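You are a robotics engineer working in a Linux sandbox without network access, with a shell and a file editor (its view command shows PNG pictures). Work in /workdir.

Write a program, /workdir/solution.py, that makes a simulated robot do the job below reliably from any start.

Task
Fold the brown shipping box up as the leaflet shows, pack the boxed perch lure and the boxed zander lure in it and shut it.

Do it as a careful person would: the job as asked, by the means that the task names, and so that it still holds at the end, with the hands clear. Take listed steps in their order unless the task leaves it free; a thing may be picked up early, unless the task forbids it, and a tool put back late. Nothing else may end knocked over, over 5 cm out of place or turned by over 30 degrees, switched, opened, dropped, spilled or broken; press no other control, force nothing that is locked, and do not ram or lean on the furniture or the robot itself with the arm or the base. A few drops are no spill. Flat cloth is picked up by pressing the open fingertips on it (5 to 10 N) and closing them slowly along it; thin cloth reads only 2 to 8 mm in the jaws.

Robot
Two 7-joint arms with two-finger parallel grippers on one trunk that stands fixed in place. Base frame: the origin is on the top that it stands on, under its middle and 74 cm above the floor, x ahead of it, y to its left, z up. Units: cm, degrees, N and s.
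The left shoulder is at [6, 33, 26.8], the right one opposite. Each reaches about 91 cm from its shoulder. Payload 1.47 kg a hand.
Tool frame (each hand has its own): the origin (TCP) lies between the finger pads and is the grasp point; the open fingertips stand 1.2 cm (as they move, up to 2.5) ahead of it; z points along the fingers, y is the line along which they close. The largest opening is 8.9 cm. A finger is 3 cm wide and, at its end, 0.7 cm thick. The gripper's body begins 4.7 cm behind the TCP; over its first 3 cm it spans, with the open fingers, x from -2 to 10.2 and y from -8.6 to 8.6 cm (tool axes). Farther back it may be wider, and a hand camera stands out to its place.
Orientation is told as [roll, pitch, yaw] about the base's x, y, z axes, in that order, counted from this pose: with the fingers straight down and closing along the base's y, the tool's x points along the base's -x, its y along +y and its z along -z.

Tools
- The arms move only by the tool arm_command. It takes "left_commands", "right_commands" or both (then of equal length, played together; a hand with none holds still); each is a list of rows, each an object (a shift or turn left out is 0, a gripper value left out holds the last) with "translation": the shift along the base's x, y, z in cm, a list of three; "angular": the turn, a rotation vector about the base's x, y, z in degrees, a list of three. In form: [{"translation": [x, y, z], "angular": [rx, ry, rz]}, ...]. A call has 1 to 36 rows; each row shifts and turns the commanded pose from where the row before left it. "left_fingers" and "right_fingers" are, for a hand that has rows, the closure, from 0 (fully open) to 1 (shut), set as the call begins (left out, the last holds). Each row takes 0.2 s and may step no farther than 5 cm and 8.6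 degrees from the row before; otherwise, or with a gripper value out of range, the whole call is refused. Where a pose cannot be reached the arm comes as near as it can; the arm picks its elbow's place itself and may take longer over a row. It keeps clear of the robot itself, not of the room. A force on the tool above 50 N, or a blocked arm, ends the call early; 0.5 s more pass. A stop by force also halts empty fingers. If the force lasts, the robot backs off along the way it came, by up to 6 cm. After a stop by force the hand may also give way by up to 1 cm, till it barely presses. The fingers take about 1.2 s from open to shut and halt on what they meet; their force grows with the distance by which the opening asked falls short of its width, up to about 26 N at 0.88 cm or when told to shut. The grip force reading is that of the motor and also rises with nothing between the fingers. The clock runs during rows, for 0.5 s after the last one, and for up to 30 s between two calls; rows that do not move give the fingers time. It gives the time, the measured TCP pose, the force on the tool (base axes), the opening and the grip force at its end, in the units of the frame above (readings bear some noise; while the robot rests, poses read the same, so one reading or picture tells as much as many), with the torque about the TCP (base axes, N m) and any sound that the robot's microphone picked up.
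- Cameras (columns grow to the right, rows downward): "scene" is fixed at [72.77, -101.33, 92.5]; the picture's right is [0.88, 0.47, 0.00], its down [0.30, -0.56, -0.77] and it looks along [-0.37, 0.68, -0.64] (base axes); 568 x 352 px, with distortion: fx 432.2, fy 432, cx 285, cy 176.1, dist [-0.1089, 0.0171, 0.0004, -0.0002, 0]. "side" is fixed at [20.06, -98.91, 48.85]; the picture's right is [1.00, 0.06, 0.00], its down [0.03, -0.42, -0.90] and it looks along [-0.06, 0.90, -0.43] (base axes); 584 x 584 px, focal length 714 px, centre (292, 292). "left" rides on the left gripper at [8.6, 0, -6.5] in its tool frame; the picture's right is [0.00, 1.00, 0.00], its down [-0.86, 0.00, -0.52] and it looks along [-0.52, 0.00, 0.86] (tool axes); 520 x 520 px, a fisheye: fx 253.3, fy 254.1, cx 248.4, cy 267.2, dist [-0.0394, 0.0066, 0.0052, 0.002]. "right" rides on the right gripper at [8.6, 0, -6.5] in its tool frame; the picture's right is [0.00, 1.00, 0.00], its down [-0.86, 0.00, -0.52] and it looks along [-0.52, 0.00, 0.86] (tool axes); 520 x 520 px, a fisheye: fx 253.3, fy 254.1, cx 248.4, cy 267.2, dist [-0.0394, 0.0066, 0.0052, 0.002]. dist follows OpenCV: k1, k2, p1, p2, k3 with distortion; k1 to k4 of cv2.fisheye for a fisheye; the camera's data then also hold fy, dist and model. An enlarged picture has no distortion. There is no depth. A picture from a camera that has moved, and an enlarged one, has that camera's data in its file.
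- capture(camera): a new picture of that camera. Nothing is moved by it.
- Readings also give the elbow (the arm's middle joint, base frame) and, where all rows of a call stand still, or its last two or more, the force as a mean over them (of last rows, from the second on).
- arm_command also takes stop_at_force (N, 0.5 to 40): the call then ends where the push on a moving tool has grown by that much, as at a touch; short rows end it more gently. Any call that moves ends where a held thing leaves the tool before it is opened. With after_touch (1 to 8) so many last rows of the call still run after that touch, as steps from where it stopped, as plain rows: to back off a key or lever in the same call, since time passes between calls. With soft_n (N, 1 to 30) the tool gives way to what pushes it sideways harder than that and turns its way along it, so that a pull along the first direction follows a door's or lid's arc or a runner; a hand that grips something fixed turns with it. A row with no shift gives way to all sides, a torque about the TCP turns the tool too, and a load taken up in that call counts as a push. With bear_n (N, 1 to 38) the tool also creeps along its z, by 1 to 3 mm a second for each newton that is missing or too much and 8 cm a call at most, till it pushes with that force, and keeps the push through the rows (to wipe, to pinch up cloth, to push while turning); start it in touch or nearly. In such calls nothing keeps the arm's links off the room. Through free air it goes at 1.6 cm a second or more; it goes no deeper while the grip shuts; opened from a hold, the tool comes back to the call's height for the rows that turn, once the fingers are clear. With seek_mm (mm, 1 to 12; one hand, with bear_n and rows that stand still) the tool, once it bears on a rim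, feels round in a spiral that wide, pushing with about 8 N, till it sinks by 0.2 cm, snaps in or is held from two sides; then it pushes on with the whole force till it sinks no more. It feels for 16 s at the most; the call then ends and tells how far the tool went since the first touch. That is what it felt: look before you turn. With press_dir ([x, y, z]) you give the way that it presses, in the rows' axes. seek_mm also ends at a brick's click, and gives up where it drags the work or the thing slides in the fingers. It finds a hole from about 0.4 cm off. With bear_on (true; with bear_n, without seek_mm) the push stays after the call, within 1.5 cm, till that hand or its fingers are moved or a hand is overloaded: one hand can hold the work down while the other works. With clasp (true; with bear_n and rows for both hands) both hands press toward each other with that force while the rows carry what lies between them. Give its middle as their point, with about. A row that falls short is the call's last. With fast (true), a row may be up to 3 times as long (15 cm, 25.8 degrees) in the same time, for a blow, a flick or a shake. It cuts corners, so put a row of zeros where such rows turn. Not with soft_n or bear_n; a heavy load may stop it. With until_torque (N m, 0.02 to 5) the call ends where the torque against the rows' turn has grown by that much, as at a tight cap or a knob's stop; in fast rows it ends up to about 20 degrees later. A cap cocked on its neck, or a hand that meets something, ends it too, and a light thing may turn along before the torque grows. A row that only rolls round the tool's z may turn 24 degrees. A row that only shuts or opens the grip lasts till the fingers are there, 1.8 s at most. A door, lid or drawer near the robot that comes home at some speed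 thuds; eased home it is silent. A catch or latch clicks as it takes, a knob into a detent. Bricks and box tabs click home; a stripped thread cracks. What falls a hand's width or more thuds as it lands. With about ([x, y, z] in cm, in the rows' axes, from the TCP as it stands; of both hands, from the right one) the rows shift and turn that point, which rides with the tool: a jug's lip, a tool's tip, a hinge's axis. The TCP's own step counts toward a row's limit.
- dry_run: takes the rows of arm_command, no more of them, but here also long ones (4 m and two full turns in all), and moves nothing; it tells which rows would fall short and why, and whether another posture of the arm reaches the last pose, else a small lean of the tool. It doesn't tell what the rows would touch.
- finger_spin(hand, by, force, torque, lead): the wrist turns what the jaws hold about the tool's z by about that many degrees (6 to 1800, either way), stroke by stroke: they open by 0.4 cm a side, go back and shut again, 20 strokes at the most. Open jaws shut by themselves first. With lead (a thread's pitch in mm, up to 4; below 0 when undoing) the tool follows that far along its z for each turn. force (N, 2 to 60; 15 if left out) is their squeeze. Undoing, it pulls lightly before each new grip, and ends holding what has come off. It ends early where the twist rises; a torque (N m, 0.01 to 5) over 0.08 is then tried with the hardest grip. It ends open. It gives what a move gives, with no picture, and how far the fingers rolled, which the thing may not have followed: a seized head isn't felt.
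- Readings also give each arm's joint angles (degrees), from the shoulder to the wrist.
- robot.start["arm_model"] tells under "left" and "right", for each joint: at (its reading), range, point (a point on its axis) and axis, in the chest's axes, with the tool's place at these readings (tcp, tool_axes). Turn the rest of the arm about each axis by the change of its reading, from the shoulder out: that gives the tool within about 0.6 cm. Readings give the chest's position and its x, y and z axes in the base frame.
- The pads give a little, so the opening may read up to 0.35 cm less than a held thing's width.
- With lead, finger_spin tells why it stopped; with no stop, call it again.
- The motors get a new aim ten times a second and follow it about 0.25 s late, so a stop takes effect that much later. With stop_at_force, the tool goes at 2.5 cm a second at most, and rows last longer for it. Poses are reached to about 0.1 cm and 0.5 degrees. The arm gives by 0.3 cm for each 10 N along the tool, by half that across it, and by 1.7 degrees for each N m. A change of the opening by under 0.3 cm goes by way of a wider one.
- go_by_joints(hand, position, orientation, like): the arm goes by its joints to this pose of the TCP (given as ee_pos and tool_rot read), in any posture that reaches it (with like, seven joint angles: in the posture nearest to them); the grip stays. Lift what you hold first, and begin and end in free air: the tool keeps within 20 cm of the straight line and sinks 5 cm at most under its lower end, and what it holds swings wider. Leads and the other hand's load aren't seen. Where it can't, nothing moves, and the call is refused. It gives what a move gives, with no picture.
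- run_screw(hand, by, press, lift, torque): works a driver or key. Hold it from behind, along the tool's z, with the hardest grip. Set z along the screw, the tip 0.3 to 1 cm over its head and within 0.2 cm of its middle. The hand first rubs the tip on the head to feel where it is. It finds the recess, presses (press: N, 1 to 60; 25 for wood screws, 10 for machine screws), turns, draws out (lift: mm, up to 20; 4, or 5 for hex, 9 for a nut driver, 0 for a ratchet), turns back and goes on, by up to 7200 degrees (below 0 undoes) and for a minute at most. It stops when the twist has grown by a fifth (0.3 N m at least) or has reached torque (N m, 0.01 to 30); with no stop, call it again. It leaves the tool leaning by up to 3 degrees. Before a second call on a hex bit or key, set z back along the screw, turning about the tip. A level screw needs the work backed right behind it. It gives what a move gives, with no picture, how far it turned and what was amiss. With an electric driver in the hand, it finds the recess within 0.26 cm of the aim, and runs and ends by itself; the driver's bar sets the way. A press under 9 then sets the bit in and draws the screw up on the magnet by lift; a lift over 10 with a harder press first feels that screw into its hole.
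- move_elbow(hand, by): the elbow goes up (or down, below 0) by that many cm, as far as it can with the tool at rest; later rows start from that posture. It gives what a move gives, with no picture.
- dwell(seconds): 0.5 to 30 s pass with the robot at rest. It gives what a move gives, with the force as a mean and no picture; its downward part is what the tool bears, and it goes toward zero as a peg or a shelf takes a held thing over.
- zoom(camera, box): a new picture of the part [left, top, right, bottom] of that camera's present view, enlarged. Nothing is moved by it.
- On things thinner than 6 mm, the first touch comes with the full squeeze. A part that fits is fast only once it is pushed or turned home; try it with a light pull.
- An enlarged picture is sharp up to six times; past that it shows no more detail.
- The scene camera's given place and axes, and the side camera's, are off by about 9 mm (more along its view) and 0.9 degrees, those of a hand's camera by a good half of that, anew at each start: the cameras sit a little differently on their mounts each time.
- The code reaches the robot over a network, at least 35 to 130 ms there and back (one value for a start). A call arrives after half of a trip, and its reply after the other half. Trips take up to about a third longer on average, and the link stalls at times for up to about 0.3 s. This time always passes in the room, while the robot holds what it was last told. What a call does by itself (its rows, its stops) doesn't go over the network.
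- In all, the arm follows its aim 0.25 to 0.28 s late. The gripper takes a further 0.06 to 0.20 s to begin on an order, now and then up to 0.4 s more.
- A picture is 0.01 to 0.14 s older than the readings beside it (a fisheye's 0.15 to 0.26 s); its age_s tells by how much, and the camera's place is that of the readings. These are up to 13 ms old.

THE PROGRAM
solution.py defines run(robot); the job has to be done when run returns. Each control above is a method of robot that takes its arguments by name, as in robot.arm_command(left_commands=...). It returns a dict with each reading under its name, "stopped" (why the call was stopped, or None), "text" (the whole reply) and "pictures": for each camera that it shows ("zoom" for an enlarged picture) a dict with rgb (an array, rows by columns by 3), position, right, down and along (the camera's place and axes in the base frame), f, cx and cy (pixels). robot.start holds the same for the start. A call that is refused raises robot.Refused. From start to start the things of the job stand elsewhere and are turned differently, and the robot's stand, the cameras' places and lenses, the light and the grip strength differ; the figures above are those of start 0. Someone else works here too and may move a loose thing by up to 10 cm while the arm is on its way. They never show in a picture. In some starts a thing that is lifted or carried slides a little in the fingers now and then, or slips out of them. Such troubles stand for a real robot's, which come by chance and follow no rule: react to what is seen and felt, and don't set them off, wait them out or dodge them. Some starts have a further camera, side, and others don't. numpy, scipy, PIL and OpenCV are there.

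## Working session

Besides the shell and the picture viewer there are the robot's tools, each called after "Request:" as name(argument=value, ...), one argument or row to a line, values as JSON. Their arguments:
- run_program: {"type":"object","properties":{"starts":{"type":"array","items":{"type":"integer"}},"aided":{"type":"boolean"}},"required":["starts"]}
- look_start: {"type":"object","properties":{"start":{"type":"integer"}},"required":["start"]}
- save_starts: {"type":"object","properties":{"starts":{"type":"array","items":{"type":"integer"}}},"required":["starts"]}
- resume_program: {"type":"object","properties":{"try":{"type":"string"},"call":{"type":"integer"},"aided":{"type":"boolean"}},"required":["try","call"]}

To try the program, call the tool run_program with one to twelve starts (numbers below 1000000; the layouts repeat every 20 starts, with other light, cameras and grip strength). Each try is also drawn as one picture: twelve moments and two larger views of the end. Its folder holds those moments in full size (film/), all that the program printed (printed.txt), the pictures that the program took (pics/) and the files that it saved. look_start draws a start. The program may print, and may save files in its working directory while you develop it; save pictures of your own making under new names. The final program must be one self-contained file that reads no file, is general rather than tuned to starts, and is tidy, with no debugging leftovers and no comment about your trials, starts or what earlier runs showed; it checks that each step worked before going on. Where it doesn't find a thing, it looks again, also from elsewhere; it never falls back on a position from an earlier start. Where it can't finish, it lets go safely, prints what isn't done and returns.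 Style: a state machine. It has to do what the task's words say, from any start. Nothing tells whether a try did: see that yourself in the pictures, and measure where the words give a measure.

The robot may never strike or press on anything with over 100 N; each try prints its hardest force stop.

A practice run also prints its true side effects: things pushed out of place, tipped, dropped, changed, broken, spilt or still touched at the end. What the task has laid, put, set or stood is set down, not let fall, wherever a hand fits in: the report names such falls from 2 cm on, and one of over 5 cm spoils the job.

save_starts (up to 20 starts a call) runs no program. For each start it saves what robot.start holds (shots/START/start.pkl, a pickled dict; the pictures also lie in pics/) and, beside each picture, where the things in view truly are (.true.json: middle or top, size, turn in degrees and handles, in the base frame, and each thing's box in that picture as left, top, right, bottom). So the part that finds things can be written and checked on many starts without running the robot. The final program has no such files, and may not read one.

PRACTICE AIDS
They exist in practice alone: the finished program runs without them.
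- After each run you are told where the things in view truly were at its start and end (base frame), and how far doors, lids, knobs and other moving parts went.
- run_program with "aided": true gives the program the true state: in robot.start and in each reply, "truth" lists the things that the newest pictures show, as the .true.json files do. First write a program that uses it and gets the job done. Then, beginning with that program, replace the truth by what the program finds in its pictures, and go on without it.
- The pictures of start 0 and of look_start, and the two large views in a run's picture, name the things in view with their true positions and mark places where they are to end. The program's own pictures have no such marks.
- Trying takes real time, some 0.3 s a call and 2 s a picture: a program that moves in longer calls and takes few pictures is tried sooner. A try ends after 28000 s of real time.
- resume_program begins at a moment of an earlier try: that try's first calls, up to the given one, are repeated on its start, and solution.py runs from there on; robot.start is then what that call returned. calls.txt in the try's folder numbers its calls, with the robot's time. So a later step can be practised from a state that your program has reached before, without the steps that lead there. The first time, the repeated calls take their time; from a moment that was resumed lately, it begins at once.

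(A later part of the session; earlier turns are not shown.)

```bash
cd /workdir/dev; cat src/i_job.py
```

```text
# ---------------------------------------------------------------- the job

class Crew(Rehearsal):
    """Plays a recipe with the robot's hands."""

    def __init__(self, job, plan, thing):
        super().__init__(thing)
        self.job, self.hands = job, job.hands
        self.hand = dict(zip((WORKER, HELPER), plan.hands))
        self.asked = None

    def begin(self, *poses, **openings):
        self.move({role: [pose] for role, pose in zip(self.hand, poses)}, step=1.5)

    def move(self, ways, opening=None, **options):
        self.asked = next(iter(ways.values()))[-1]
        return self.hands.move({self.hand[role]: self.thing.pose @ np.array(way) for role, way in ways.items()},
                               opening={self.hand[role]: width for role, width in (opening or {}).items()}, **options)

    def hold(self, pose, force):
        super().hold(pose, force)
        self.job.confirm(self.thing, self.hand[WORKER])

    def land(self, role, pose, force):
        """Comes down lightly before it bears: a hard push that begins in the air would overshoot."""
        self.move({role: [backed(pose, -0.6)]}, step=0.15, stop_at_force=2)
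        self.bear(role, 6, rest=3)
        self.bear(role, force, rest=7, bear_on=True)
        if self.hands.force(self.hand[role])[2] < force / 2:
            raise Setback('the finger found nothing to bear on')

    def bear(self, role, force, **options):
        hand = self.hand[role]
        self.hands.move({hand: [self.hands.aim[hand]]}, bear_n=force, press_dir=[0, 0, -1], **options)

    def pinch(self, pose, thinnest, thickest):
        """Card gives way slowly, so jaws that stand too wide are given time."""
        super().pinch(pose, thinnest, thickest)
        for _ in range(8):
            if self.hands.opening(self.hand[WORKER]) > thickest:
                self.wait(1.5)
        if not thinnest < self.hands.opening(self.hand[WORKER]) < thickest:
            raise Setback('the jaws did not close on what they should')

    def let_up(self, pose):
        self.bear(HELPER, 5, rest=4)
        super().let_up(pose)

    def wait(self, seconds):
        self.hands.wait(seconds)

    def push(self, direction):
        return self.hands.force(self.hand[WORKER]) @ self.thing.pose[:3, :3] @ direction

    def shortfall(self):
        return position(np.linalg.inv(self.thing.pose) @ self.hands.aim[self.hand[WORKER]]) - position(self.asked)


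TABLE = Thing('table', BOARD, np.zeros(3))

# Where the left hand looks from, and the right one opposite: (fingertips, side of the camera, lean).
SURVEY = [((33, 19, 29), (1, 0, 0), 0), ((30, 15, 29), (-0.9, -0.44, 0), -28),
          ((32, 14, 35), (0.9, 0.44, 0), 12), ((35, 25, 34), (1, 0, 0), -10)]


class Job:
    """The state machine: each state is a method that returns the next one."""

    def __init__(self, robot):
        self.hands = Hands(robot)
        self.room = Room(self.hands)
        self.eyes = Eyes(self.hands)
        self.planner = Planner(self.hands, self.room)
        self.stages, self.step, self.plan = stages(), None, None
        self.box, self.board, self.arrived = None, None, False
        self.lures, self.packed = {}, set()
        self.seen, self.carrier, self.grip, self.spot, self.postures = False, None, None, None, {}
        self.tries, self.looks, self.searches = Counter(), 0, 0

    def run(self):
        state = self.survey
        while state:
            try:
                self.room.enter(self.box)
                state = state()
            except Setback as setback:
                print(f'Setback: {setback}.')
                self.planner.shunned += [(hand, self.postures[hand]) for hand in setback.hands]
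                self.room.walls -= 2 * isinstance(setback, Bump)
                state = self.recover
            except Stuck as reason:
                print(f'Cannot go on: {reason}.')
                state = self.finish

    def count(self, what, limit):
        self.tries[what] += 1
        if self.tries[what] > limit:
            raise Stuck(f'too many tries to {what}')

    def is_done(self, step):
        if step.lure:
            return step.lure in self.packed
        return step.sound in self.hands.heard and all(low <= self.box.angles.get(panel, 0) <= high
                                                      for panel, (low, high) in step.limits.items())

    def left_to_do(self):
        stages = [[step for step in stage if not (self.box and self.is_done(step))] for stage in self.stages]
        return [stage for stage in stages if stage]

    # ------------------------------------------------------------ states

    def survey(self):
        """Finds the blank, the board, the leaflet and the table's edge, looking from more places at each try."""
        self.count('survey the table', 8)
        pictures = []
        for point, out, lean in SURVEY[:1 + self.tries['survey the table']]:
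            left, right = (finger(vec(*point) * (1, side, 1), unit(vec(*out) * (1, side, 1)), lean) for side in (1, -1))
            self.approach(self.planner.cast([partial(stand_by, pose=left, helper=right)], TABLE, ['left']))
            pictures += self.eyes.look()
        box = self.eyes.calibrate(pictures)
        board = box and self.eyes.best(self.eyes.search(Thing('box', BOARD), pictures, ~box.footprint(1)), pictures, 0)
        if not board:
            raise Setback('the blank and the board were not both found')
        self.box, self.board = box, board
        for name in ('perch', 'zander'):
            guess = Thing(name, CARD, board.place, BOARD_TOP)
            self.lures[name] = self.eyes.find(guess, pictures) or guess
        chart(self.room, self.eyes, pictures, self.box, self.board)
        self.planner.lay_grid(self.box.place[2])
        return self.choose

    def choose(self):
        """Picks the next step that can be done with the box where it is."""
        stages = self.left_to_do()
        if not stages:
            return self.finish
        self.step = stages[0][0]
        if self.carrier:
            self.plan = self.carrying(self.step.recipes, self.box) if self.grip == GRIPS[0] else None
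            return self.put if self.plan else self.set_aside
        if self.step.lure and not self.seen:
            return self.find_lure
        if self.step.lure and self.planner.straight_pick(self.step, self.lures[self.step.lure], self.box):
            return self.pick
        # A flat blank can only be shifted. Where that does not help, a wing is creased early, to turn the blank by.
        agendas = [stages] + [[[wing_step(side, u)]] for side, u in ACROSS.items() if not handles(self.box)]
        for agenda, needed in itertools.product(agendas, (0.4 if self.arrived else ROOMY, 0)):
            options = [(self.planner.plan(step, self.box, needed), step) for step in agenda[0]]
            self.plan, self.step = max(options, key=lambda option: option[0].score if option[0] else -np.inf)
            if self.plan:
                self.arrived = False
                return self.pick if self.step.lure else self.fold
            relocation = self.planner.relocation(agenda, self.box, ROOMY * bool(needed))
            if relocation:
                return partial(self.relocate, *relocation)
        raise Stuck('there is no place for the box where the arms can do the next step')

    def relocate(self, plan, place, last):
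        self.count('move the box', 30)
        self.step = None
        plan.recipe(self.prepare(plan, self.box))
        self.box.place, self.arrived = place, last
        return self.examine

    def fold(self):
        self.count(self.step.name, 7)
        self.plan.recipe(self.prepare(self.plan, self.box))
        self.box.angles.update(self.step.leaves)
        return self.examine

    def examine(self):
        """Finds the box again and measures the panels of the step just tried."""
        pictures = self.eyes.look()
        box, states = self.eyes.find(self.box, pictures), self.step and self.step.states
        if box is None and states:
            box = self.eyes.find(self.eyes.measure(self.box, pictures, states)[0], pictures)
        if box is None:
            return self.look_again
        self.box = box
        if states:
            self.box, lead = self.eyes.measure(box, pictures, states)
            if self.looks < 2 and lead < (3 if self.is_done(self.step) else 8):
                self.box = box
                return self.look_again
            self.report(self.step)
        self.step, self.looks = None, 0
        return self.choose

    def look_again(self):
        self.looks += 1
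        if self.looks > 8:
            raise Stuck('the box is nowhere to be seen')
        self.view(self.box)
        return self.examine

    def find_lure(self):
        """Looks where the lure was last and, in between, in the box, on the board and all over the table."""
        lure = self.lures[self.step.lure]
        self.count(f'find the {lure.name} lure', 45)
        grid = block((8, 32, 56), range(-60, 61, 24), [0])
        grid = sorted(grid[on_map(self.room.off_table, grid) < 3], key=lambda place: length((place - lure.place)[:2]))
        places = [lure.place, self.box.place, *grid[:2], self.board.place, *grid[2:]]
        guess = lure.changed(places[self.searches // 2 % len(places)]) if self.searches % 2 else lure
        self.searches += 1
        return partial(self.check_lure, guess) if self.view(guess) else self.find_lure

    def check_lure(self, guess=None):
        """Tells whether the lure lies in the box and, if it does not, how it can be picked up."""
        pictures, last = self.eyes.look(), replace(self.lures[self.step.lure], behind=self.box)
        lure = last if last.share_inside() > 0.95 and self.eyes.mottled(last, pictures) else self.eyes.find(last, pictures)
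        if lure is None and guess:
            lure = self.eyes.best(self.eyes.search_card(last.changed(guess.place), pictures), pictures)
        if lure is None:
            return self.find_lure
        lure.level = BOARD_TOP if BOARD.covers(0, apply(np.linalg.inv(self.board.pose), position(lure.pose)[None]))[0] else 0.35
        self.lures[lure.name] = lure
        inside = lure.share_inside() > 0.95
        self.room.low = signed_distance(self.board.footprint() | lure.footprint(1) & ~inside)
        if inside:
            self.packed.add(lure.name)
            self.report(self.step)
            self.searches = 0
            return self.choose
        picks = {hand: self.planner.cast(either_way(pick_case, grip=GRIPS[0]), lure, [hand], ROOMY) for hand in SIDE}
        self.step.hands, self.seen = [hand for hand in SIDE if picks[hand]] or SIDE, True
        return self.choose

    def pick(self):
        """Picks the lure up, if need be with a grip that serves only to bring it into better reach."""
        self.count(self.step.name, 10)
        lure = self.lures[self.step.lure]
        lure.behind = self.box
        plan, self.spot = self.planner.straight_pick(self.step, lure, self.box), None
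        if plan is None:
            plan, self.spot = self.planner.awkward_pick(self.step, lure, self.box)
        if plan is None:
            self.planner.failed += [(self.step.name, self.box.place, 9)] * 2
            return self.choose
        crew = self.prepare(plan, lure)
        self.carrier, self.grip = plan.hands[0], plan.recipe.keywords['grip']
        plan.recipe(crew)
        return self.choose

    def put(self):
        """Looks how far the lure has slid in the fingers, and sets it down in the box."""
        crew = self.prepare(self.plan, self.box)
        held = self.held()
        seen = self.eyes.fit(held, self.eyes.look(self.carrier), reaches=(2.5, 1.5, 0.7, 0.4))
        slid = (position(seen.pose) - position(held.pose)) @ self.box.pose[:3, 0]
        if abs(slid) > 2.8:
            return self.set_aside
        self.plan.recipe(crew, slid=np.clip(slid, -1.2, 1.2))
        self.let_go()
        return self.check_lure

    def set_aside(self, anywhere=False):
        """Sets the lure down on the table, at a spot from where it can go straight into the box."""
        lure = self.lures[self.step.lure]
        for spot in filter(None, [self.spot, *self.planner.free_spots(lure, self.box)[:150:2], lure]):
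            plan = self.carrying(either_way(put_case, grip=self.grip), spot)
            if plan and (anywhere or spot is lure or self.planner.straight_pick(self.step, spot, self.box)):
                self.approach(plan)
                plan.recipe(Crew(self, plan, spot))
                self.let_go()
                return self.check_lure
        raise Stuck(f'there is no place to set the {lure.name} lure down')

    def recover(self):
        """Lifts the hands, notes whether a lure is still held and looks at the box anew."""
        self.count('recover', 30)
        self.hands.wait(0.5)
        if self.carrier and abs(self.hands.opening(self.carrier) - CASE[1]) > 0.4:
            self.let_go()
        self.seen = False
        self.withdraw()
        return self.examine if self.box else self.survey

    def finish(self):
        try:
            if self.carrier:
                self.step = self.left_to_do()[0][0]
                self.set_aside(anywhere=True)
            self.withdraw()
        except (Setback, Stuck) as setback:
            print(f'The hands could not be cleared: {setback}.')
        left = [step.name for stage in self.left_to_do() for step in stage]
        print(f'Not done: {"; ".join(left)}.' if left else 'The box is folded, packed and shut.')

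    # ------------------------------------------------------------ what the states share

    def report(self, step):
        print(f'{"Done" if self.is_done(step) else "Not done yet"}: {step.name}.')
        if self.is_done(step):
            self.planner.shunned.clear()
        else:
            self.planner.failed.append((step.name, self.box.place, 4))

    def carrying(self, recipes, thing):
        return self.planner.cast(recipes, thing, [self.carrier], loaded={self.carrier: [self.hands.joints(self.carrier)]})

    def held(self):
        """The lure where it would be if it sat in the fingers as gripped."""
        pose = self.hands.pose(self.carrier) @ np.linalg.inv(case_grip(1, self.grip))
        yaw = math.degrees(math.atan2(pose[1, 0], pose[0, 0]))
        return Thing(self.left_to_do()[0][0].lure, CARD, vec(*pose[:2, 3], yaw), pose[2, 3])

    def let_go(self):
        """Notes that the lure has left the hand, under which it is to be looked for."""
        lure = self.held()
        self.lures[lure.name] = replace(lure, level=0.35)
        self.carrier, self.seen, self.searches = None, False, 0

    def withdraw(self):
        """Lifts the hands, last the one that holds the box down."""
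        for hand in sorted(SIDE, key=lambda hand: self.hands.force(hand)[2]):
            pose = self.hands.aim[hand] = self.hands.pose(hand)
            if hand != self.carrier and 0.15 < self.hands.opening(hand) < CASE[1] + 0.4:
                self.hands.open({hand: self.hands.opening(hand) + 2})
            for _ in range(8 * (pose[2, 3] < 16)):
                with suppress(OutOfReach):
                    self.hands.move({hand: [shift((17 - pose[2, 3]) * Z) @ pose]}, step=1.2)
                    break

    def view(self, thing):
        """Brings a hand's camera over a thing, each time from another side; tells whether it could."""
        self.tries['views'] += 1
        workers = [hand for hand in SIDE if hand != self.carrier]
        for offsets, turned in itertools.product(((2, -5), (9, -13)), (0, 45, -45, 90)):
            outs = [turn(Z, 70 * self.tries['views'] + turned + side)[:3, 0] for side in (0, 180)]
            recipes = [partial(stand_by, pose=finger(offset * out + 20 * Z, out)) for offset in offsets for out in outs]
            plan = self.planner.cast(recipes, thing, workers, 0.5)
            if plan:
                self.approach(plan)
                return True
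        return False

    def confirm(self, thing, *cameras):
        """Takes a last look before a thing is touched."""
        pictures = self.eyes.look(*cameras)
        if cameras and self.eyes.quality(thing, pictures)[1] < 30:
            return
        found = self.eyes.find(thing, pictures)
        if found is None or length((found.place - thing.place)[:2]) > 20:
            raise Setback(f'the {thing.name} is not to be seen')
        change = wrap(found.place - thing.place)
        distance = length(change * (1, 1, 0.3))
        thing.place = thing.place + change * (0.6 if distance < 0.6 else 1)
        if distance > 2:
            raise Setback(f'the {thing.name} has moved')

    def prepare(self, plan, thing):
        """Brings the hands to where a plan begins, checks that it can be played and gives the crew to play it."""
        self.approach(plan)
        self.hands.check_reach(dict(zip(plan.hands, plan.ways)))
        self.confirm(thing)
        return Crew(self, plan, thing)

    def approach(self, plan):
        """Takes both hands to where a plan begins, one after the other, parking them first if they are in each other's way."""
        if plan is None:
            raise Setback('the arms cannot reach there')
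        self.postures = dict(zip(plan.hands, plan.joints))
        widths = {hand: width for hand, width in zip(plan.hands, plan.openings) if hand != self.carrier}
        balked = [hand for hand, _ in self.planner.shunned[-1:]]
        goals = sorted(zip(plan.hands, plan.joints, plan.poses), key=lambda goal: goal[0] in balked)
        parks = [(hand, joints, None) for hand in SIDE if hand != self.carrier for joints in self.planner.parking(hand)[::2]]
        detours = [[]] + [[park] for park in parks] + [[a, b] for a, b in itertools.permutations(parks, 2) if a[0] != b[0]]
        way = cache(lambda hand, *joints: self.way(hand, *np.array(joints)))
        for detour, order in itertools.product(detours, (goals, goals[::-1])):
            at, legs = {hand: self.hands.joints(hand) for hand in SIDE}, []
            for n, (hand, joints, pose) in enumerate(detour + order):
                if np.abs(joints - at[hand]).max() < 1.5:
                    continue
                other_balls = arm_balls(OTHER[hand], at[OTHER[hand]])
                if n <= len(detour) and mutual_room(arm_balls(hand, joints), other_balls, False) < 0:
                    break
                waypoints = way(hand, *map(tuple, (at[hand], joints, at[OTHER[hand]])))
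                if waypoints is None:
                    break
                legs.append((hand, waypoints, pose))
                at[hand] = joints
            else:
                self.hands.open({hand: min(width, self.hands.opening(hand)) for hand, width in widths.items()})
                for leg in legs:
                    travel(self.hands, *leg)
                return self.hands.open(widths)
        raise NoWay(plan.hands)

    def way(self, hand, start, goal, other_joints):
        """Joint waypoints for an arm, or None. A lure is carried as low as can be."""
        for ceiling in (15, 20, 26) if hand == self.carrier else ():
            waypoints = route(start, goal, partial(self.clearance, hand, other_joints, ceiling),
                              partial(levelled, hand, ceiling - 2))
            if waypoints:
                return waypoints
        return route(start, goal, partial(self.clearance, hand, other_joints, None))

    def clearance(self, hand, other_joints, ceiling, joints):
        """How clear an arm on its way is of the room, the table, the other arm and the box.

        Under a `ceiling` the hand also has to stay level and over the table.
        """
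        room, balls = self.planner.arm_room(hand, joints)
        tool = tool_pose(hand, joints)
        small = jaw_balls(tool, self.hands.opening(hand))
        if hand == self.carrier:
            case = apply(tool @ np.linalg.inv(case_grip(1, self.grip)), block((-6, -2, 2, 6), (-1, 1), [1]))
            small = np.concatenate([small, case], -2)
        low = np.concatenate([balls[..., WRIST_AND_HAND, :], small], -2)
        gaps = np.minimum(low[..., 2] - 3.5, self.room.to_box(low) - 2) - np.r_[RADIUS[WRIST_AND_HAND], [2] * small.shape[-2]]
        rooms = [room, gaps.min(-1), self.room.distance(small).min(-1) - 2,
                 mutual_room(balls, arm_balls(OTHER[hand], other_joints), False) - 1.5]
        if ceiling:
            rooms += [ceiling - tool[..., 2, 3], 20 * (-0.93 - tool[..., 2, 2] - self.grip[1] / 250),
                      -3 - on_map(self.room.off_table, position(tool))]
        return np.stack(rooms, -1)


def run(robot):
    Job(robot).run()
```

```bash
cd /workdir/dev; cat x6.py; echo ------; cat xh.py; echo ------; cat hook.py; echo -----; cat build.sh lg.sh sm.sh ed.py
```

```text
def run(robot):
    L = Lab(robot); H = L.hands; w = max(SIDE, key=H.opening); h = OTHER[w]; L.cam = h
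    P = L.inv @ H.pose(w); way = np.sign(P[0, 0]); u = 2.5 * np.sign(P[0, 3]); H.shut[w] = False
    def astride(r, z, lean):
        tip = vec(u, -6.65 - r, z); return turn(X, lean, tip) @ finger(tip + 2.25 * Y, way * X, opening=4.5)
    def at(z): return finger(vec(u, -6.3, z), way * X)
    r = 2 + WALL * cos_sin(L.box.angles['front wall'])[0]
    def st(tag): L.st(f'{tag} o{H.opening(w):.2f} g{H.reading[w + "_gripper_force"]}', w)
    L.go(w, astride(r, 4.3, 42), step=1, stop_at_force=6)
    L.go(w, astride(0.3, 4.3, 42), astride(0.3, 3.6, 28), astride(0.3, 1.5, 0), step=0.4, angle=3)
    L.go(w, at(0.7), step=0.3, rest=2)
    L.go(w, at(0.7), opening={w: 0}, rest=4); st('pinch')
    L.go(w, at(0.7), opening={w: 1.4}, rest=3); st('ease')
    L.go(w, at(2.2), step=0.3, rest=2); st('up')
    L.go(w, at(2.2), opening={w: 0}, rest=3); st('pinch')
    for z in (1.8, 1.4, 1.1, .8, .5):
        L.go(w, at(z), step=0.15, rest=3); st(f'down {z}')
        if H.force(w)[2] > 36: break
    L.go(w, at(z), opening={w: 0.6}, rest=4); st('light')
    L.go(w, at(0.3), step=0.15, rest=3); st('down')
    L.go(w, at(0.3), opening={w: 1.4}, rest=4); st('ease')
    L.go(w, at(0.7), opening={w: 3}, rest=4); st('open')
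------
class Lab:
    def __init__(s, robot, cam='left'):
        s.spy = Spy(robot); s.hands = Hands(s.spy); s.cam = cam
        for c in ('left', 'right', 'scene'): s.hands.call('capture', camera=c)
        s.box = Thing('box', BLANK, s.spy.place(), angles=s.spy.angles()); s.spy.frame = s.box.pose; s.inv = np.linalg.inv(s.box.pose)
    def go(s, hand, *poses, **k): return s.hands.move({hand: s.box.pose @ np.array(poses)}, **k)
    def st(s, tag, hand, corner=0, names=('front wall', 'wall top', 'inner wall')):
        s.hands.call('capture', camera=s.cam); a = s.spy.angles(); o = s.hands.opening(hand)
        tip = position(s.inv @ s.hands.pose(hand) @ shift(vec(corner * PAD, 0, tip_ahead(o)))); R = s.inv[:3, :3]
        print(s.spy.n, tag, np.round(tip, 2).tolist(), 'F', R @ s.hands.force(hand), 'other', R @ s.hands.force(OTHER[hand]), *[f'{short(n)}={a.get(n, np.nan):.0f}' for n in names],
              'box', np.round(apply(s.inv, vec(s.spy.truth['brown shipping box']['centre']))[0], 1), s.hands.heard); s.hands.heard = ''
------
import pickle, time, os
np.set_printoptions(precision=1, suppress=True, linewidth=200)
CHEAT = False
NAMES = {'lid flap': 'flap', 'right lid wing': 'right wing', 'left lid wing': 'left wing'}
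def short(n): return n if n in ('lid', 'flap') else ''.join(w[0] for w in n.split())
class Spy:
    def __init__(s, robot):
        s.r, s.start, s.Refused, s.truth, s.n, s.job, s.clock = robot, robot.start, robot.Refused, {}, 0, None, 0
        s.log = open('log.txt', 'w'); s.note(robot.start); s.last = robot.start; s.looks = 0; s.frame = np.eye(4)
    def note(s, r):
        s.clock = r.get('clock', s.clock)
        for t in r.get('truth') or []:
            n = t['name'].replace('brown shipping box ', ''); s.truth[NAMES.get(n, n)] = t
    def say(s, *a): print(f'{s.n:3d} {s.clock:5.0f}', *a, file=s.log, flush=True)
    def angles(s): return {n: t['now'] for n, t in s.truth.items() if 'now' in t}
    def place(s, n='brown shipping box'): t = s.truth[n]; return vec(*t['centre'][:2], t['yaw'])
    def __getattr__(s, tool):
        def call(**k):
            before = s.last
            try: r = getattr(s.r, tool)(**k)
            except s.Refused as e: s.n += 1; s.say(tool, 'REFUSED', e, *[f'{a}={np.round(v, 1).tolist()}' for a, v in k.items() if a in ('position', 'orientation', 'like')]); s.refused = k; raise
            s.n += 1; s.note(r)
            if tool in ('arm_command', 'go_by_joints', 'dwell'):
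                hs = [h for h in SIDE if h + '_commands' in k or k.get('hand') == h or tool == 'dwell']; out = ''
                frame = np.linalg.inv(s.frame); s.last = r
                for h in SIDE:
                    F = frame[:3, :3] @ vec(*r[h + '_force']); pose = shift(vec(*r[h + '_ee_pos']))
                    pose[:3, :3] = Rotation.from_euler('xyz', r[h + '_tool_rot'], degrees=True).as_matrix(); o = float(np.clip(r[h + '_opening'], 0, 8.9))
                    tip = position(frame @ backed(pose @ FINGERS_DOWN, -tip_ahead(o)))
                    if h in hs and tool != 'dwell' or length(F) > 2.5: out += f' {h[0]}{"*" * (h in hs)} tip{tip} F{F} o{o:.1f}'
                    if tool == 'arm_command' and h in hs:
                        q0, q1 = vec(*before[h + '_joint angles']), vec(*r[h + '_joint angles']); way = [tool_pose(h, q0)]
                        for row in k[h + '_commands']: way.append(moved(way[-1], vec(*row['translation']), vec(*row.get('angular', [0, 0, 0]))))
                        if r['stopped']: way = [way[0], tool_pose(h, q1)]
                        dev = np.abs(follow(h, q0[None], way[::3] + way[-1:])[0, -1] - q1).max()
                        if dev > 6: out += f' DEV{dev:.0f} q{np.round(q1).astype(int)} mutual{ball_gaps(arm_balls(h, q0), arm_balls(OTHER[h], vec(*r[OTHER[h] + "_joint angles"])), slice(0, 12)).min():.1f}'
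                    if tool == 'go_by_joints' and h in hs: out += f' q{np.round(r[h + "_joint angles"]).astype(int)} dq{np.abs(vec(*r[h + "_joint angles"]) - k["like"]).max():.0f}'
                extra = [l for l in r['text'].split('\n') if not l.startswith(('left_', 'right_', 'chest', 'clock', 'truth')) and len(l) < 400 and l.strip()]
                s.say(tool[:3], *[f'{a}={k[a]}' for a in ('stop_at_force', 'bear_n') if a in k], out, r.get('heard') or '', *[e[:150] for e in extra[:4] if 'allow a turn' not in e] * (bool(r['stopped']) and 'as was asked' not in r['stopped'] or 'reach' in r['text']), '(touch)' * ('as was asked' in str(r['stopped'])))
            if tool == 'dry_run' and 'fall short' in r['text']: s.say('dry_run', r['text'][:500])
            return r
        return call
def watched(robot):
    spy = Spy(robot); job = spy.job = Job(spy); look, measure, prepare, find = job.eyes.look, job.eyes.measure, job.prepare, job.eyes.find
    def state():
        lures = ' '.join(f'{n[0]}{np.round(spy.truth[k]["centre"], 1).tolist()}{spy.truth[k]["yaw"]:.0f}' for n in ('perch', 'zander') if (k := f'boxed {n} lure') in spy.truth and job.step and job.step.lure)
        return f'{spy.place()} ' + ' '.join(f'{short(n)}={a:.0f}' for n, a in sorted(spy.angles().items()) if abs(a) > 1.5) + ' ' + lures if 'brown shipping box' in spy.truth else ''
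    def my_look(*cameras):
        P = look(*cameras); spy.looks += 1
        shots = [(p.hand, {k: (cv2.imencode('.png', np.asarray(v))[1] if k == 'rgb' else v) for k, v in p.shot.items()}) for p in P]
        pickle.dump(dict(shots=shots, reading={k: v for k, v in job.hands.reading.items() if k != 'pictures'}, truth=dict(spy.truth), errors=dict(job.eyes.errors), colour=job.eyes.table_colour,
                         box=job.box and (job.box.place, dict(job.box.angles)), step=job.step and job.step.name, call=spy.n, carrier=job.carrier), open(f'look{spy.looks:03d}.pkl', 'wb'))
        spy.say(f'look{spy.looks}', state()); return P
    def my_measure(thing, P, states):
        got, lead = measure(thing, P, states); true = spy.angles(); off = max(abs(got.angles[n] - true.get(n, got.angles[n])) for n in states[0])
        line = 'measure ' + ' '.join(f'{short(n)} {got.angles[n]:.0f}/{true.get(n, np.nan):.0f}' for n in states[0]) + f' lead {lead:.0f}' + ' OFF' * bool(off > 8); spy.say(line)
        if off > 8: print('   ', line)
        return got, lead
    def my_find(thing, P):
        got = find(thing, P); n = 'brown shipping box' if thing.shape is BLANK else f'boxed {thing.name} lure'
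        if n not in spy.truth: spy.say('find', thing.name, got and got.place, 'no truth'); return got
        true = replace(thing, place=spy.place(n), level=0 if thing.shape is BLANK else spy.truth[n]['centre'][2] - 1)
        if got is None: spy.say('LOST', thing.name, 'true quality %.2f %d' % job.eyes.quality(true, P)); bad = True
        else:
            e = wrap(got.place - true.place); e[2] = e[2] if thing.shape is BLANK else (e[2] + 90) % 180 - 90; bad = length(e[:2]) > .6 or abs(e[2]) > 3
            spy.say('track', thing.name, 'moved', wrap(got.place - thing.place), 'error', e, f'{got.level - true.level:.1f}', 'quality %.2f %d' % job.eyes.quality(got, P), 'BIG' * bool(length(e[:2]) > .4 or abs(e[2]) > 1.6))
        if CHEAT and bad and thing.shape is CARD:
            spy.say('CHEATED'); true.place[2] = thing.place[2] + (true.place[2] - thing.place[2] + 90) % 180 - 90; return true
        return got
    def my_prepare(plan, thing):
        if plan:
            f = getattr(plan.recipe, 'func', plan.recipe).__name__
            rank = [i for i, r in enumerate(job.step.recipes) if r is plan.recipe] if job.step else ''
            line = f'PLAY {f} {job.step.name if job.step else ""} {rank} {plan.hands[0]} {"".join("!" if j[5] < 0 else "." for j in plan.joints)} at {thing.place} score {plan.score:.1f} cpu {time.process_time():.0f}'
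            spy.say(line); spy.frame = thing.pose
        return prepare(plan, thing)
    job.eyes.look, job.eyes.measure, job.prepare, job.eyes.find = my_look, my_measure, my_prepare, my_find
    if spy.clock > 5:
        search = job.eyes.search
        for c in ('left', 'right', 'scene'): job.hands.call('capture', camera=c)
        job.withdraw()
        def my_search(thing, *a): return search(thing.changed(**spy.angles()) if thing.shape is BLANK and job.box is None else thing, *a)
        job.eyes.search = my_search; job.hands.heard = 'click' * (spy.angles().get('wall top', 0) > 79)
        job.packed = {n for n in ('perch', 'zander') if f'boxed {n} lure' in spy.truth and length(spy.place(f'boxed {n} lure')[:2] - spy.place()[:2]) < 6}
    global print
    plain = print
    def print(*a, **k):
        if 'file' in k: return plain(*a, **k)
        if not str(a[0]).startswith('Done'): plain(spy.n, str(a[0])[:130], *a[1:])
        if str(a[0]).startswith(('Setback', 'Not', 'Cannot', 'The')): spy.say(*a)
    return spy, job
LIMIT = 8
def ADJUST(job): pass
def run(robot):
    spy, job = watched(robot); count = job.count; ADJUST(job)
    def limited(what, limit):
        if job.tries['recover'] + len(job.planner.failed) >= LIMIT: raise Stuck('dev limit')
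        count(what, limit)
    job.count = limited
    try: job.run(); job.eyes.look()
    except Exception:
        import traceback; spy.say(traceback.format_exc()); print('CRASH', traceback.format_exc()[-500:])
-----
#!/bin/bash
cd /workdir; python3 - "$@" <<'P'
import sys,glob
open('solution.py','w').write('\n\n'.join(open(f).read().strip('\n')+'\n' for f in sorted(glob.glob('dev/src/*.py'))+sys.argv[1:]))
P
python3 -m py_compile solution.py && wc -l solution.py
#!/bin/bash
# lg.sh run from to
awk -v a=$2 -v b=$3 '$1+0>=a && $1+0<=b' /workdir/runs/$1/log.txt | grep -v " dwe" | sed 's/  */ /g; s/\[ /[/g; s/ \]/]/g' | cut -c1-${4:-210}
#!/bin/bash
# sm.sh runprefix : short summary of each log
for d in /workdir/runs/$1*; do echo "== $(basename $d) $(tail -1 $d/log.txt | cut -c1-10)"; grep -E "Setback|Not done|Cannot|CRASH|LOST|OFF|REFUSED|Traceback|leant|The box" $d/log.txt | sed 's/  */ /g' | cut -c1-${2:-170}; grep " look" $d/log.txt | tail -1 | sed 's/  */ /g'; done
def sub(p,*pairs):
    p='/workdir/dev/src/'+p; s=open(p).read()
    for a,b in pairs:
        assert s.count(a)==1,(p,a,s.count(a)); s=s.replace(a,b)
    open(p,'w').write(s)
def between(p,start,end,new):
    p='/workdir/dev/src/'+p; s=open(p).read(); i=s.index(start); j=s.index(end,i) if end else len(s)
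    open(p,'w').write(s[:i]+new+s[j:])
```

```bash
cd /workdir; ls runs | tail -30; ls runs/072* runs/073* | head -60; cat runs/073*/printed.txt | head -40; cat dev/src/b_arm.py
```

```text
068_start57
068_start70
068_start74
068_start78
069_start80
069_start83
069_start85
069_start90
069_start93
069_start94
069_start96
069_start97
070_start85
070_start86
070_start91
070_start97
071_start1000
071_start1001
071_start1002
071_start1003
071_start1004
071_start1005
071_start1006
071_start1007
071_start1008
071_start1009
071_start1010
071_start1011
072_start1000
073_start1000
runs/072_start1000:
calls.txt
film
film.png
log.txt
pics
printed.txt
solution.py

runs/073_start1000:
calls.txt
film
film.png
log.txt
pics
printed.txt
solution.py
8 pinch o0.94 g27.4 [2.48, -6.63, 0.56] F [ 1.2 -4.3  0.2] other [-2.2  3.1 23.1] fw=90 wt=65 iw=115 box [-0.1 -0.3  0.2] 
10 ease o1.45 g0.5 [2.47, -6.37, 0.65] F [-0.7  1.3 -0.8] other [-2.1  2.2 21.9] fw=90 wt=64 iw=111 box [ 0.  -0.3  0.1] 
12 up o1.51 g1.5 [2.39, -6.35, 2.03] F [-0.7  0.5 -0.3] other [-2.3  1.6 20.3] fw=90 wt=60 iw=112 box [ 0.  -0.3  0.1] 
14 pinch o0.91 g16.8 [2.47, -6.57, 2.11] F [-1.5 -5.1 -2.4] other [-0.8  2.5 21.5] fw=90 wt=61 iw=119 box [ 0.1 -0.2  0.2] 
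16 down 1.8 o0.91 g16.6 [2.48, -6.56, 2.08] F [-3.3 -4.3  6.8] other [-0.7  2.3 21.8] fw=90 wt=61 iw=119 box [ 0.1 -0.2  0.1] 
18 down 1.4 o0.91 g16.3 [2.5, -6.56, 2.07] F [-9.4 -3.1 18.7] other [-1.3  2.  21.3] fw=90 wt=61 iw=118 box [ 0.1 -0.2  0.1] 
20 down 1.1 o0.91 g16.7 [2.56, -6.57, 1.91] F [-10.3  -3.3  23. ] other [-1.4  2.8 20.8] fw=90 wt=62 iw=118 box [ 0.1 -0.2  0.1] 
22 down 0.8 o0.91 g16.6 [2.67, -6.57, 1.71] F [-9.  -3.3 23.6] other [-0.9  2.1 21.4] fw=90 wt=63 iw=117 box [ 0.1 -0.2  0.1] 
24 down 0.5 o0.91 g16.6 [2.78, -6.57, 1.43] F [-7.  -2.8 22.9] other [-1.3  2.2 20.8] fw=90 wt=65 iw=115 box [ 0.1 -0.2  0.1] 
26 light o0.91 g17.2 [2.78, -6.58, 1.43] F [ 0.9 -0.9 -1.3] other [-0.1  1.8 21.5] fw=90 wt=65 iw=115 box [ 0.1 -0.2  0.1] 
28 down o0.91 g16.9 [2.85, -6.58, 1.21] F [-5.4 -2.3 23.8] other [-1.6  1.7 20.7] fw=90 wt=66 iw=114 box [ 0.1 -0.2  0.1] 
30 ease o1.52 g0.4 [2.87, -6.55, 1.22] F [-0.3  2.8  1.2] other [-0.6  1.5 20.8] fw=90 wt=64 iw=112 box [ 0.1 -0.2  0.1] 
32 open o3.01 g0.4 [2.55, -6.36, 0.77] F [3.6 0.3 3. ] other [-1.2  2.4 21.8] fw=89 wt=60 iw=108 box [ 0.1 -0.2  0.1] 
# ---------------------------------------------------------------- the robot's shape and reach

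SIDE = {'left': 1, 'right': -1}
OTHER = {'left': 'right', 'right': 'left'}
SHOULDER = {hand: vec(6, 33 * side, 26.8) for hand, side in SIDE.items()}
LINKS = vec((0, 0, 0), (0, 0, 29.3), (5.25, 0, 0), (-7.75, 0, 34.25), (0, 0, 0), (-7.6, 0, 9.7), (0, 0, 15))
LOWEST_JOINTS = vec(-170, -110, -170, 55, -170, -90, -170)
HIGHEST_JOINTS = vec(170, 110, 170, 166, 170, 150, 170)
FINGERS_DOWN = np.diag([-1., 1, -1, 1])
WIDEST = 8.9
PAD = 1.55

# Balls that cover the left arm, whose mirror image is the right: (frame, x, y, z, radius).
# Frames 0 to 6 ride on the joints, 7 is the tool.
BALLS = vec((1, 0, 0, 0, 6.5), (1, 0, -8, 0, 5.2), (1, 0, -8, 10, 4.8), (1, 0, 0, 14, 5.8), (1, 0, 0, 26, 5.5),
            (3, 0, 7.8, 0, 6), (3, 0, -0.5, 0, 5.2), (3, -6.5, 6.5, 8, 4.6), (3, -7.7, 0, 13, 5.5),
            (4, 0, 0, -11, 5.5), (4, 0, 3, 0, 4.5), (4, 0, -3, 0, 4.5), (5, -7.6, 0, 0, 4.5), (5, -7.6, 0, 6, 4.2),
            (7, 0, 0, -15, 4), (7, 0, 2, -11, 3.4), (7, 0, -2, -11, 3.4), (7, 0, 3, -6, 2.8), (7, 0, -3, -6, 2.8),
            (7, -4.4, 0, -10.1, 2.2), (7, 9.2, 0, -8.3, 2.4), (7, 0, 0, -2.5, 2.2), (7, 0, 0, 0.8, 1.7))
BALL_FRAME, RADIUS = BALLS[:, 0].astype(int), BALLS[:, 4]
UPPER_ARM, LOWER_ARM, WRIST_AND_HAND, HAND = slice(0, 5), slice(5, None), slice(10, None), slice(14, None)

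# The parts of the robot that never move: (one end, other end, radius).
STAND = [(vec(0, 0, -5), vec(0, 0, 4), 5), (vec(-10, 0, 10), vec(5, 0, 10), 3.2), (vec(0, 0, 10), vec(0, 0, 120), 2),
         (vec(6, 33, -5), vec(6, 33, 18), 6), (vec(6, -33, -5), vec(6, -33, 18), 6)]


def tip_ahead(opening):
    """How far the fingertips stand ahead of the TCP, from the fingers' linkage."""
    angle = math.acos((opening / 2 - 0.9) / 5.5) - math.atan2(4.204, 3.547)
    return 3.547 * math.sin(angle) + 4.204 * math.cos(angle) - 2.99


def finger(point, out, lean=0, corner=0, tilt=0, opening=0):
    """The tool pose with the fingertips at `point` and the camera toward `out`.

    The hand leans toward `out` by `lean` and is tilted round `out` by `tilt`, which leaves the lower tip at that height;
    `corner` picks the pad's edge that is at the point: -1 away from the camera, 1 toward it.
    """
    pose = np.eye(4)
    pose[:3, :3] = np.column_stack([out, np.cross(-Z, out), -Z])
    tip = vec(corner * PAD, 0, tip_ahead(opening))
    rise = (opening / 2 + 0.68) * abs(cos_sin(tilt)[1])
    return shift(point + rise * Z) @ turn(out, tilt) @ turn(np.cross(Z, out), lean) @ pose @ shift(-tip)


def arm_frames(hand, joints):
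    pose, frames = shift(SHOULDER[hand]), []
    for j, link in enumerate(LINKS):
        pose = pose @ turn(Y if j % 2 else -SIDE[hand] * Z, joints[..., j])
        frames.append(pose)
        pose = pose @ shift(link)
    return np.stack(frames + [pose @ turn(Z, 180)], -3)


def tool_pose(hand, joints):
    return arm_frames(hand, joints)[..., 7, :, :]


def arm_balls(hand, joints):
    frames = arm_frames(hand, joints)[..., BALL_FRAME, :3, :]
    return dot(frames[..., :3], BALLS[:, None, 1:4] * (1, SIDE[hand], 1)) + frames[..., 3]


def jaw_balls(tool, opening):
    """The middles of balls of radius 2 that cover the open fingers and their knuckles."""
    return apply(tool, vec(*[(0, side * (opening / 2 + out), z) for side in (1, -1) for out, z in ((0, -0.5), (2.5, -4.5))]))


def joints_for(hand, pose, swivel, wrist, shoulder=-1):
    """The joints for a tool pose, with the elbow swung inboard by `swivel`.

    `wrist` and `shoulder` (1 or -1) pick among the ways to bend these joints; wrist -1 reaches nearer.
    """
    tool_x, tool_z = pose[..., :3, 0], pose[..., :3, 2]
    swivel, wrist, shoulder = (np.asarray(value)[..., None] for value in (swivel, wrist, shoulder))
    flange = position(pose) - 24.7 * tool_z - SHOULDER[hand]
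    centre = flange - wrist * 7.6 * unit(flange * (1, 1, 0))
    upper, fore = 29.77, 35.12
    c, s = cos_sin(swivel * SIDE[hand])
    for _ in range(7):
        bend = np.arccos(np.clip((dot(centre, centre) - upper ** 2 - fore ** 2) / (2 * upper * fore), -1, 1))
        elbow = bend + math.radians(22.91)
        rise = (math.radians(10.16) + np.arctan2(fore * np.sin(bend), upper + fore * np.cos(bend)))[..., None]
        line = unit(centre)
        level = unit(np.cross(Z, line))
        y4 = c * level + s * np.cross(line, level)
        up = np.cross(line, y4)
        z5 = line * np.cos(rise - elbow[..., None]) + up * np.sin(rise - elbow[..., None])
        y6 = wrist * unit(np.cross(z5, tool_z))
        x6 = np.cross(y6, tool_z)
        before, centre = centre, flange + 7.6 * x6
    z3 = line * np.cos(rise) + up * np.sin(rise)
    y2 = shoulder * unit(np.cross(Z, z3))
    sign = -SIDE[hand]
    joints = np.degrees(np.stack([
        sign * np.arctan2(-y2[..., 0], y2[..., 1]), shoulder[..., 0] * np.arccos(np.clip(z3[..., 2], -1, 1)),
        sign * np.arctan2(-dot(y4, np.cross(y2, z3)), dot(y4, y2)), elbow,
        sign * np.arctan2(-dot(y6, np.cross(y4, z5)), dot(y6, y4)), wrist[..., 0] * np.arccos(np.clip(dot(z5, tool_z), -1, 1)),
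        sign * np.arctan2(-dot(tool_x, y6), -dot(tool_x, x6))], -1))
    return np.where(length(centre - before)[..., None] < 0.5, joints, 180.)


def postures(hand, pose):
    joints = joints_for(hand, pose, *block((0, 12, 24, 36, 50, 65), (1, -1), (1, -1)).T)
    return joints[joint_room(joints) > 0]


def follow(hand, joints, poses):
    """The joints along the tool's way when the arm turns them as little as it can, for several first postures."""
    way = []
    for n, pose in enumerate(poses):
        for _ in range(0 if n and np.allclose(pose, poses[n - 1]) else 3):
            frames = arm_frames(hand, joints)
            offset, spin = motion(frames[:, 7], pose)
            axes = np.stack([frames[:, j, :3, 1] if j % 2 else -SIDE[hand] * frames[:, j, :3, 2] for j in range(7)], 1)
            effect = np.concatenate([np.cross(axes, position(frames[:, 7:]) - position(frames[:, :7])), 20 * axes], 2)
            error = np.concatenate([offset, 20 * np.radians(spin)], 1)[..., None]
            change = effect @ np.linalg.solve(effect.transpose(0, 2, 1) @ effect + 0.5 * np.eye(6), error)
            joints = joints + np.degrees(change[..., 0])
        way.append(np.where(length(error[..., 0])[:, None] < 0.6, joints, 180.))
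    return np.stack(way, 1)


def levelled(hand, height, joints):
    """The postures near these that have the fingers pointing down, with the TCP at that height."""
    for _ in range(3):
        tool = tool_pose(hand, joints)
        offset, spin = np.clip(height - tool[:, 2, 3:], -12, 12) * Z, np.degrees(np.cross(tool[:, :3, 2], -Z))
        joints = follow(hand, joints, [moved(tool, offset, spin)])[:, 0]
    return joints


def stays_level(hand, starts, ends):
    """For each start, whether the hand can carry a load from there to one of the ends; the robot will not tip a load."""
    pointing = tool_pose(hand, np.linspace(starts[:, None], np.reshape(ends, (1, -1, 7)), 7))[..., 2, 2]
    return (pointing < np.maximum(pointing[0], pointing[-1]) + 0.08).all(0).any(-1)


def joint_room(joints):
    """The room to the nearest joint limit; 3 degrees count as much as 1 cm."""
    return np.minimum(joints - LOWEST_JOINTS, HIGHEST_JOINTS - joints).min(-1) / 3


def steadiness(joints):
    """The room to postures that follow a way badly: wrist or shoulder stretched, or the elbow folded and far inboard."""
    _, shoulder, twist, elbow, _, wrist, _ = np.moveaxis(joints, -1, 0)
    return np.min([np.abs(wrist) - 10, np.hypot(shoulder, np.abs(twist) - 90) - 21, np.maximum(162 - elbow, 64 - twist)], 0) / 3


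def ball_gaps(balls, others, mine=slice(None), theirs=slice(None)):
    a, b = balls[..., mine, :], others[..., theirs, :]
    squares = dot(a, a)[..., :, None] + dot(b, b)[..., None, :] - 2 * a @ np.swapaxes(b, -1, -2)
    return np.sqrt(np.abs(squares)) - RADIUS[mine, None] - RADIUS[theirs]


def stand_distance(points):
    return np.min([segment_distance(points, start, end) - radius for start, end, radius in STAND], 0)


def own_room(balls):
    """How clear an arm is of the robot's stand and of itself."""
    stand = (stand_distance(balls[..., LOWER_ARM, :]) - RADIUS[LOWER_ARM]).min(-1)
    return np.minimum(stand, ball_gaps(balls, balls, WRIST_AND_HAND, UPPER_ARM).min((-1, -2))) - 1


def mutual_room(balls, others, together):
    """How clear the arms are of each other. Hands that work `together` have ways laid out to miss each other."""
    gaps = ball_gaps(balls, others) - 1.5
    if together:
        gaps[..., HAND.start - 2:, HAND.start - 2:] = np.inf
    return gaps.min((-1, -2))


# ---------------------------------------------------------------- driving the robot

class Hands:
    """Sends moves as poses and keeps the latest readings."""

    def __init__(self, robot):
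        self.robot = robot
        self.reading = robot.start
        self.heard = ''
        self.shut = dict.fromkeys(SIDE, False)
        self.aim = {hand: self.pose(hand) for hand in SIDE}

    def pose(self, hand):
        pose = shift(vec(*self.reading[hand + '_ee_pos']))
        pose[:3, :3] = Rotation.from_euler('xyz', self.reading[hand + '_tool_rot'], degrees=True).as_matrix()
        return pose @ FINGERS_DOWN

    def joints(self, hand):
        return vec(*self.reading[hand + '_joint angles'])

    def force(self, hand):
        return vec(*self.reading[hand + '_force'])

    def opening(self, hand):
        return float(np.clip(self.reading[hand + '_opening'], 0, WIDEST))

    def call(self, tool, **arguments):
        try:
            reply = getattr(self.robot, tool)(**arguments)
        except self.robot.Refused as refusal:
            if 'hand' in arguments:
                raise OutOfReach([arguments['hand']]) from None
            raise Setback(f'{tool} was refused: {refusal}') from None
        if 'left_ee_pos' in reply:
            self.reading = reply
        self.heard += str(reply.get('heard') or '')
        return reply

    @staticmethod
    def rows(way):
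        return [{'translation': offset.tolist(), 'angular': spin.tolist()} for offset, spin in zip(*motion(way[:-1], way[1:]))]

    def check_reach(self, ways):
        """Asks the robot whether the hands can go these ways."""
        some = {hand: way[np.linspace(0, len(way) - 1, min(len(way), 36)).astype(int)] for hand, way in ways.items()}
        commands = {hand + '_commands': self.rows(np.array([self.aim[hand], *way])) for hand, way in some.items()}
        reply = self.call('dry_run', **commands)
        short = [hand for hand in ways if f'{hand} hand would fall short' in reply['text']]
        if short:
            raise OutOfReach(short)

    def move(self, ways, step=3., angle=8., opening=None, rest=0, **options):
        """Plays the hands' lists of poses together. Returns whether a touch that was asked for ended it."""
        moments = filled_in(side_by_side([[self.aim[hand], *way] for hand, way in ways.items()]), step, angle)
        rows = {hand: self.rows(way) + [{'translation': [0, 0, 0]}] * rest for hand, way in zip(ways, moments.swapaxes(0, 1))}
        fingers = {hand + '_fingers': 1 - width / WIDEST for hand, width in (opening or {}).items()}
        self.shut.update({hand: width == 0 for hand, width in (opening or {}).items()})
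        for first in range(0, max(map(len, rows.values())), 36):
            commands = {hand + '_commands': listed[first:first + 36] for hand, listed in rows.items()}
            reply = self.call('arm_command', **commands, **(fingers if first == 0 else {}), **options)
            short = 'out of reach' in reply['text']
            if short or reply['stopped']:
                self.aim.update({hand: self.pose(hand) for hand in ways})
                if short:
                    raise OutOfReach(ways)
                lost = re.search(r'row (\d+) \((\w+) hand\): the held thing left', reply['stopped'])
                if lost and not self.shut[lost[2]]:
                    # Open jaws hold nothing; card has only brushed both pads.
                    remaining = moments[min(first + int(lost[1]), len(moments) - 1):].swapaxes(0, 1)
                    return self.move(dict(zip(ways, remaining)), step, angle, rest=rest, **options)
                if 'stop_at_force' not in options or 'blocked' in reply['stopped']:
                    raise Setback(reply['stopped'])
                return True
        self.aim.update({hand: self.pose(hand) if 'bear_n' in options else way[-1] for hand, way in ways.items()})
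        return False

    def open(self, widths):
        """Sets the fingers of the hands that are not that wide open already."""
        widths = {hand: width for hand, width in widths.items() if abs(width - self.opening(hand)) > 0.3}
        if widths:
            self.move({hand: [self.aim[hand]] for hand in widths}, opening=widths, rest=4)

    def jump(self, hand, joints, pose=None):
        """Goes straight by the joints; gives the reason if it is stopped."""
        pose = tool_pose(hand, joints) if pose is None else pose
        angles = Rotation.from_matrix((pose @ FINGERS_DOWN)[:3, :3]).as_euler('xyz', degrees=True)
        reply = self.call('go_by_joints', hand=hand, position=position(pose).tolist(),
                          orientation=angles.tolist(), like=joints.tolist())
        self.aim[hand] = self.pose(hand) if reply['stopped'] else pose
        return reply['stopped']

    def wait(self, seconds):
        self.call('dwell', seconds=seconds)
        self.aim.update({hand: self.pose(hand) for hand in SIDE if length(self.force(hand)) < 2.5})
```

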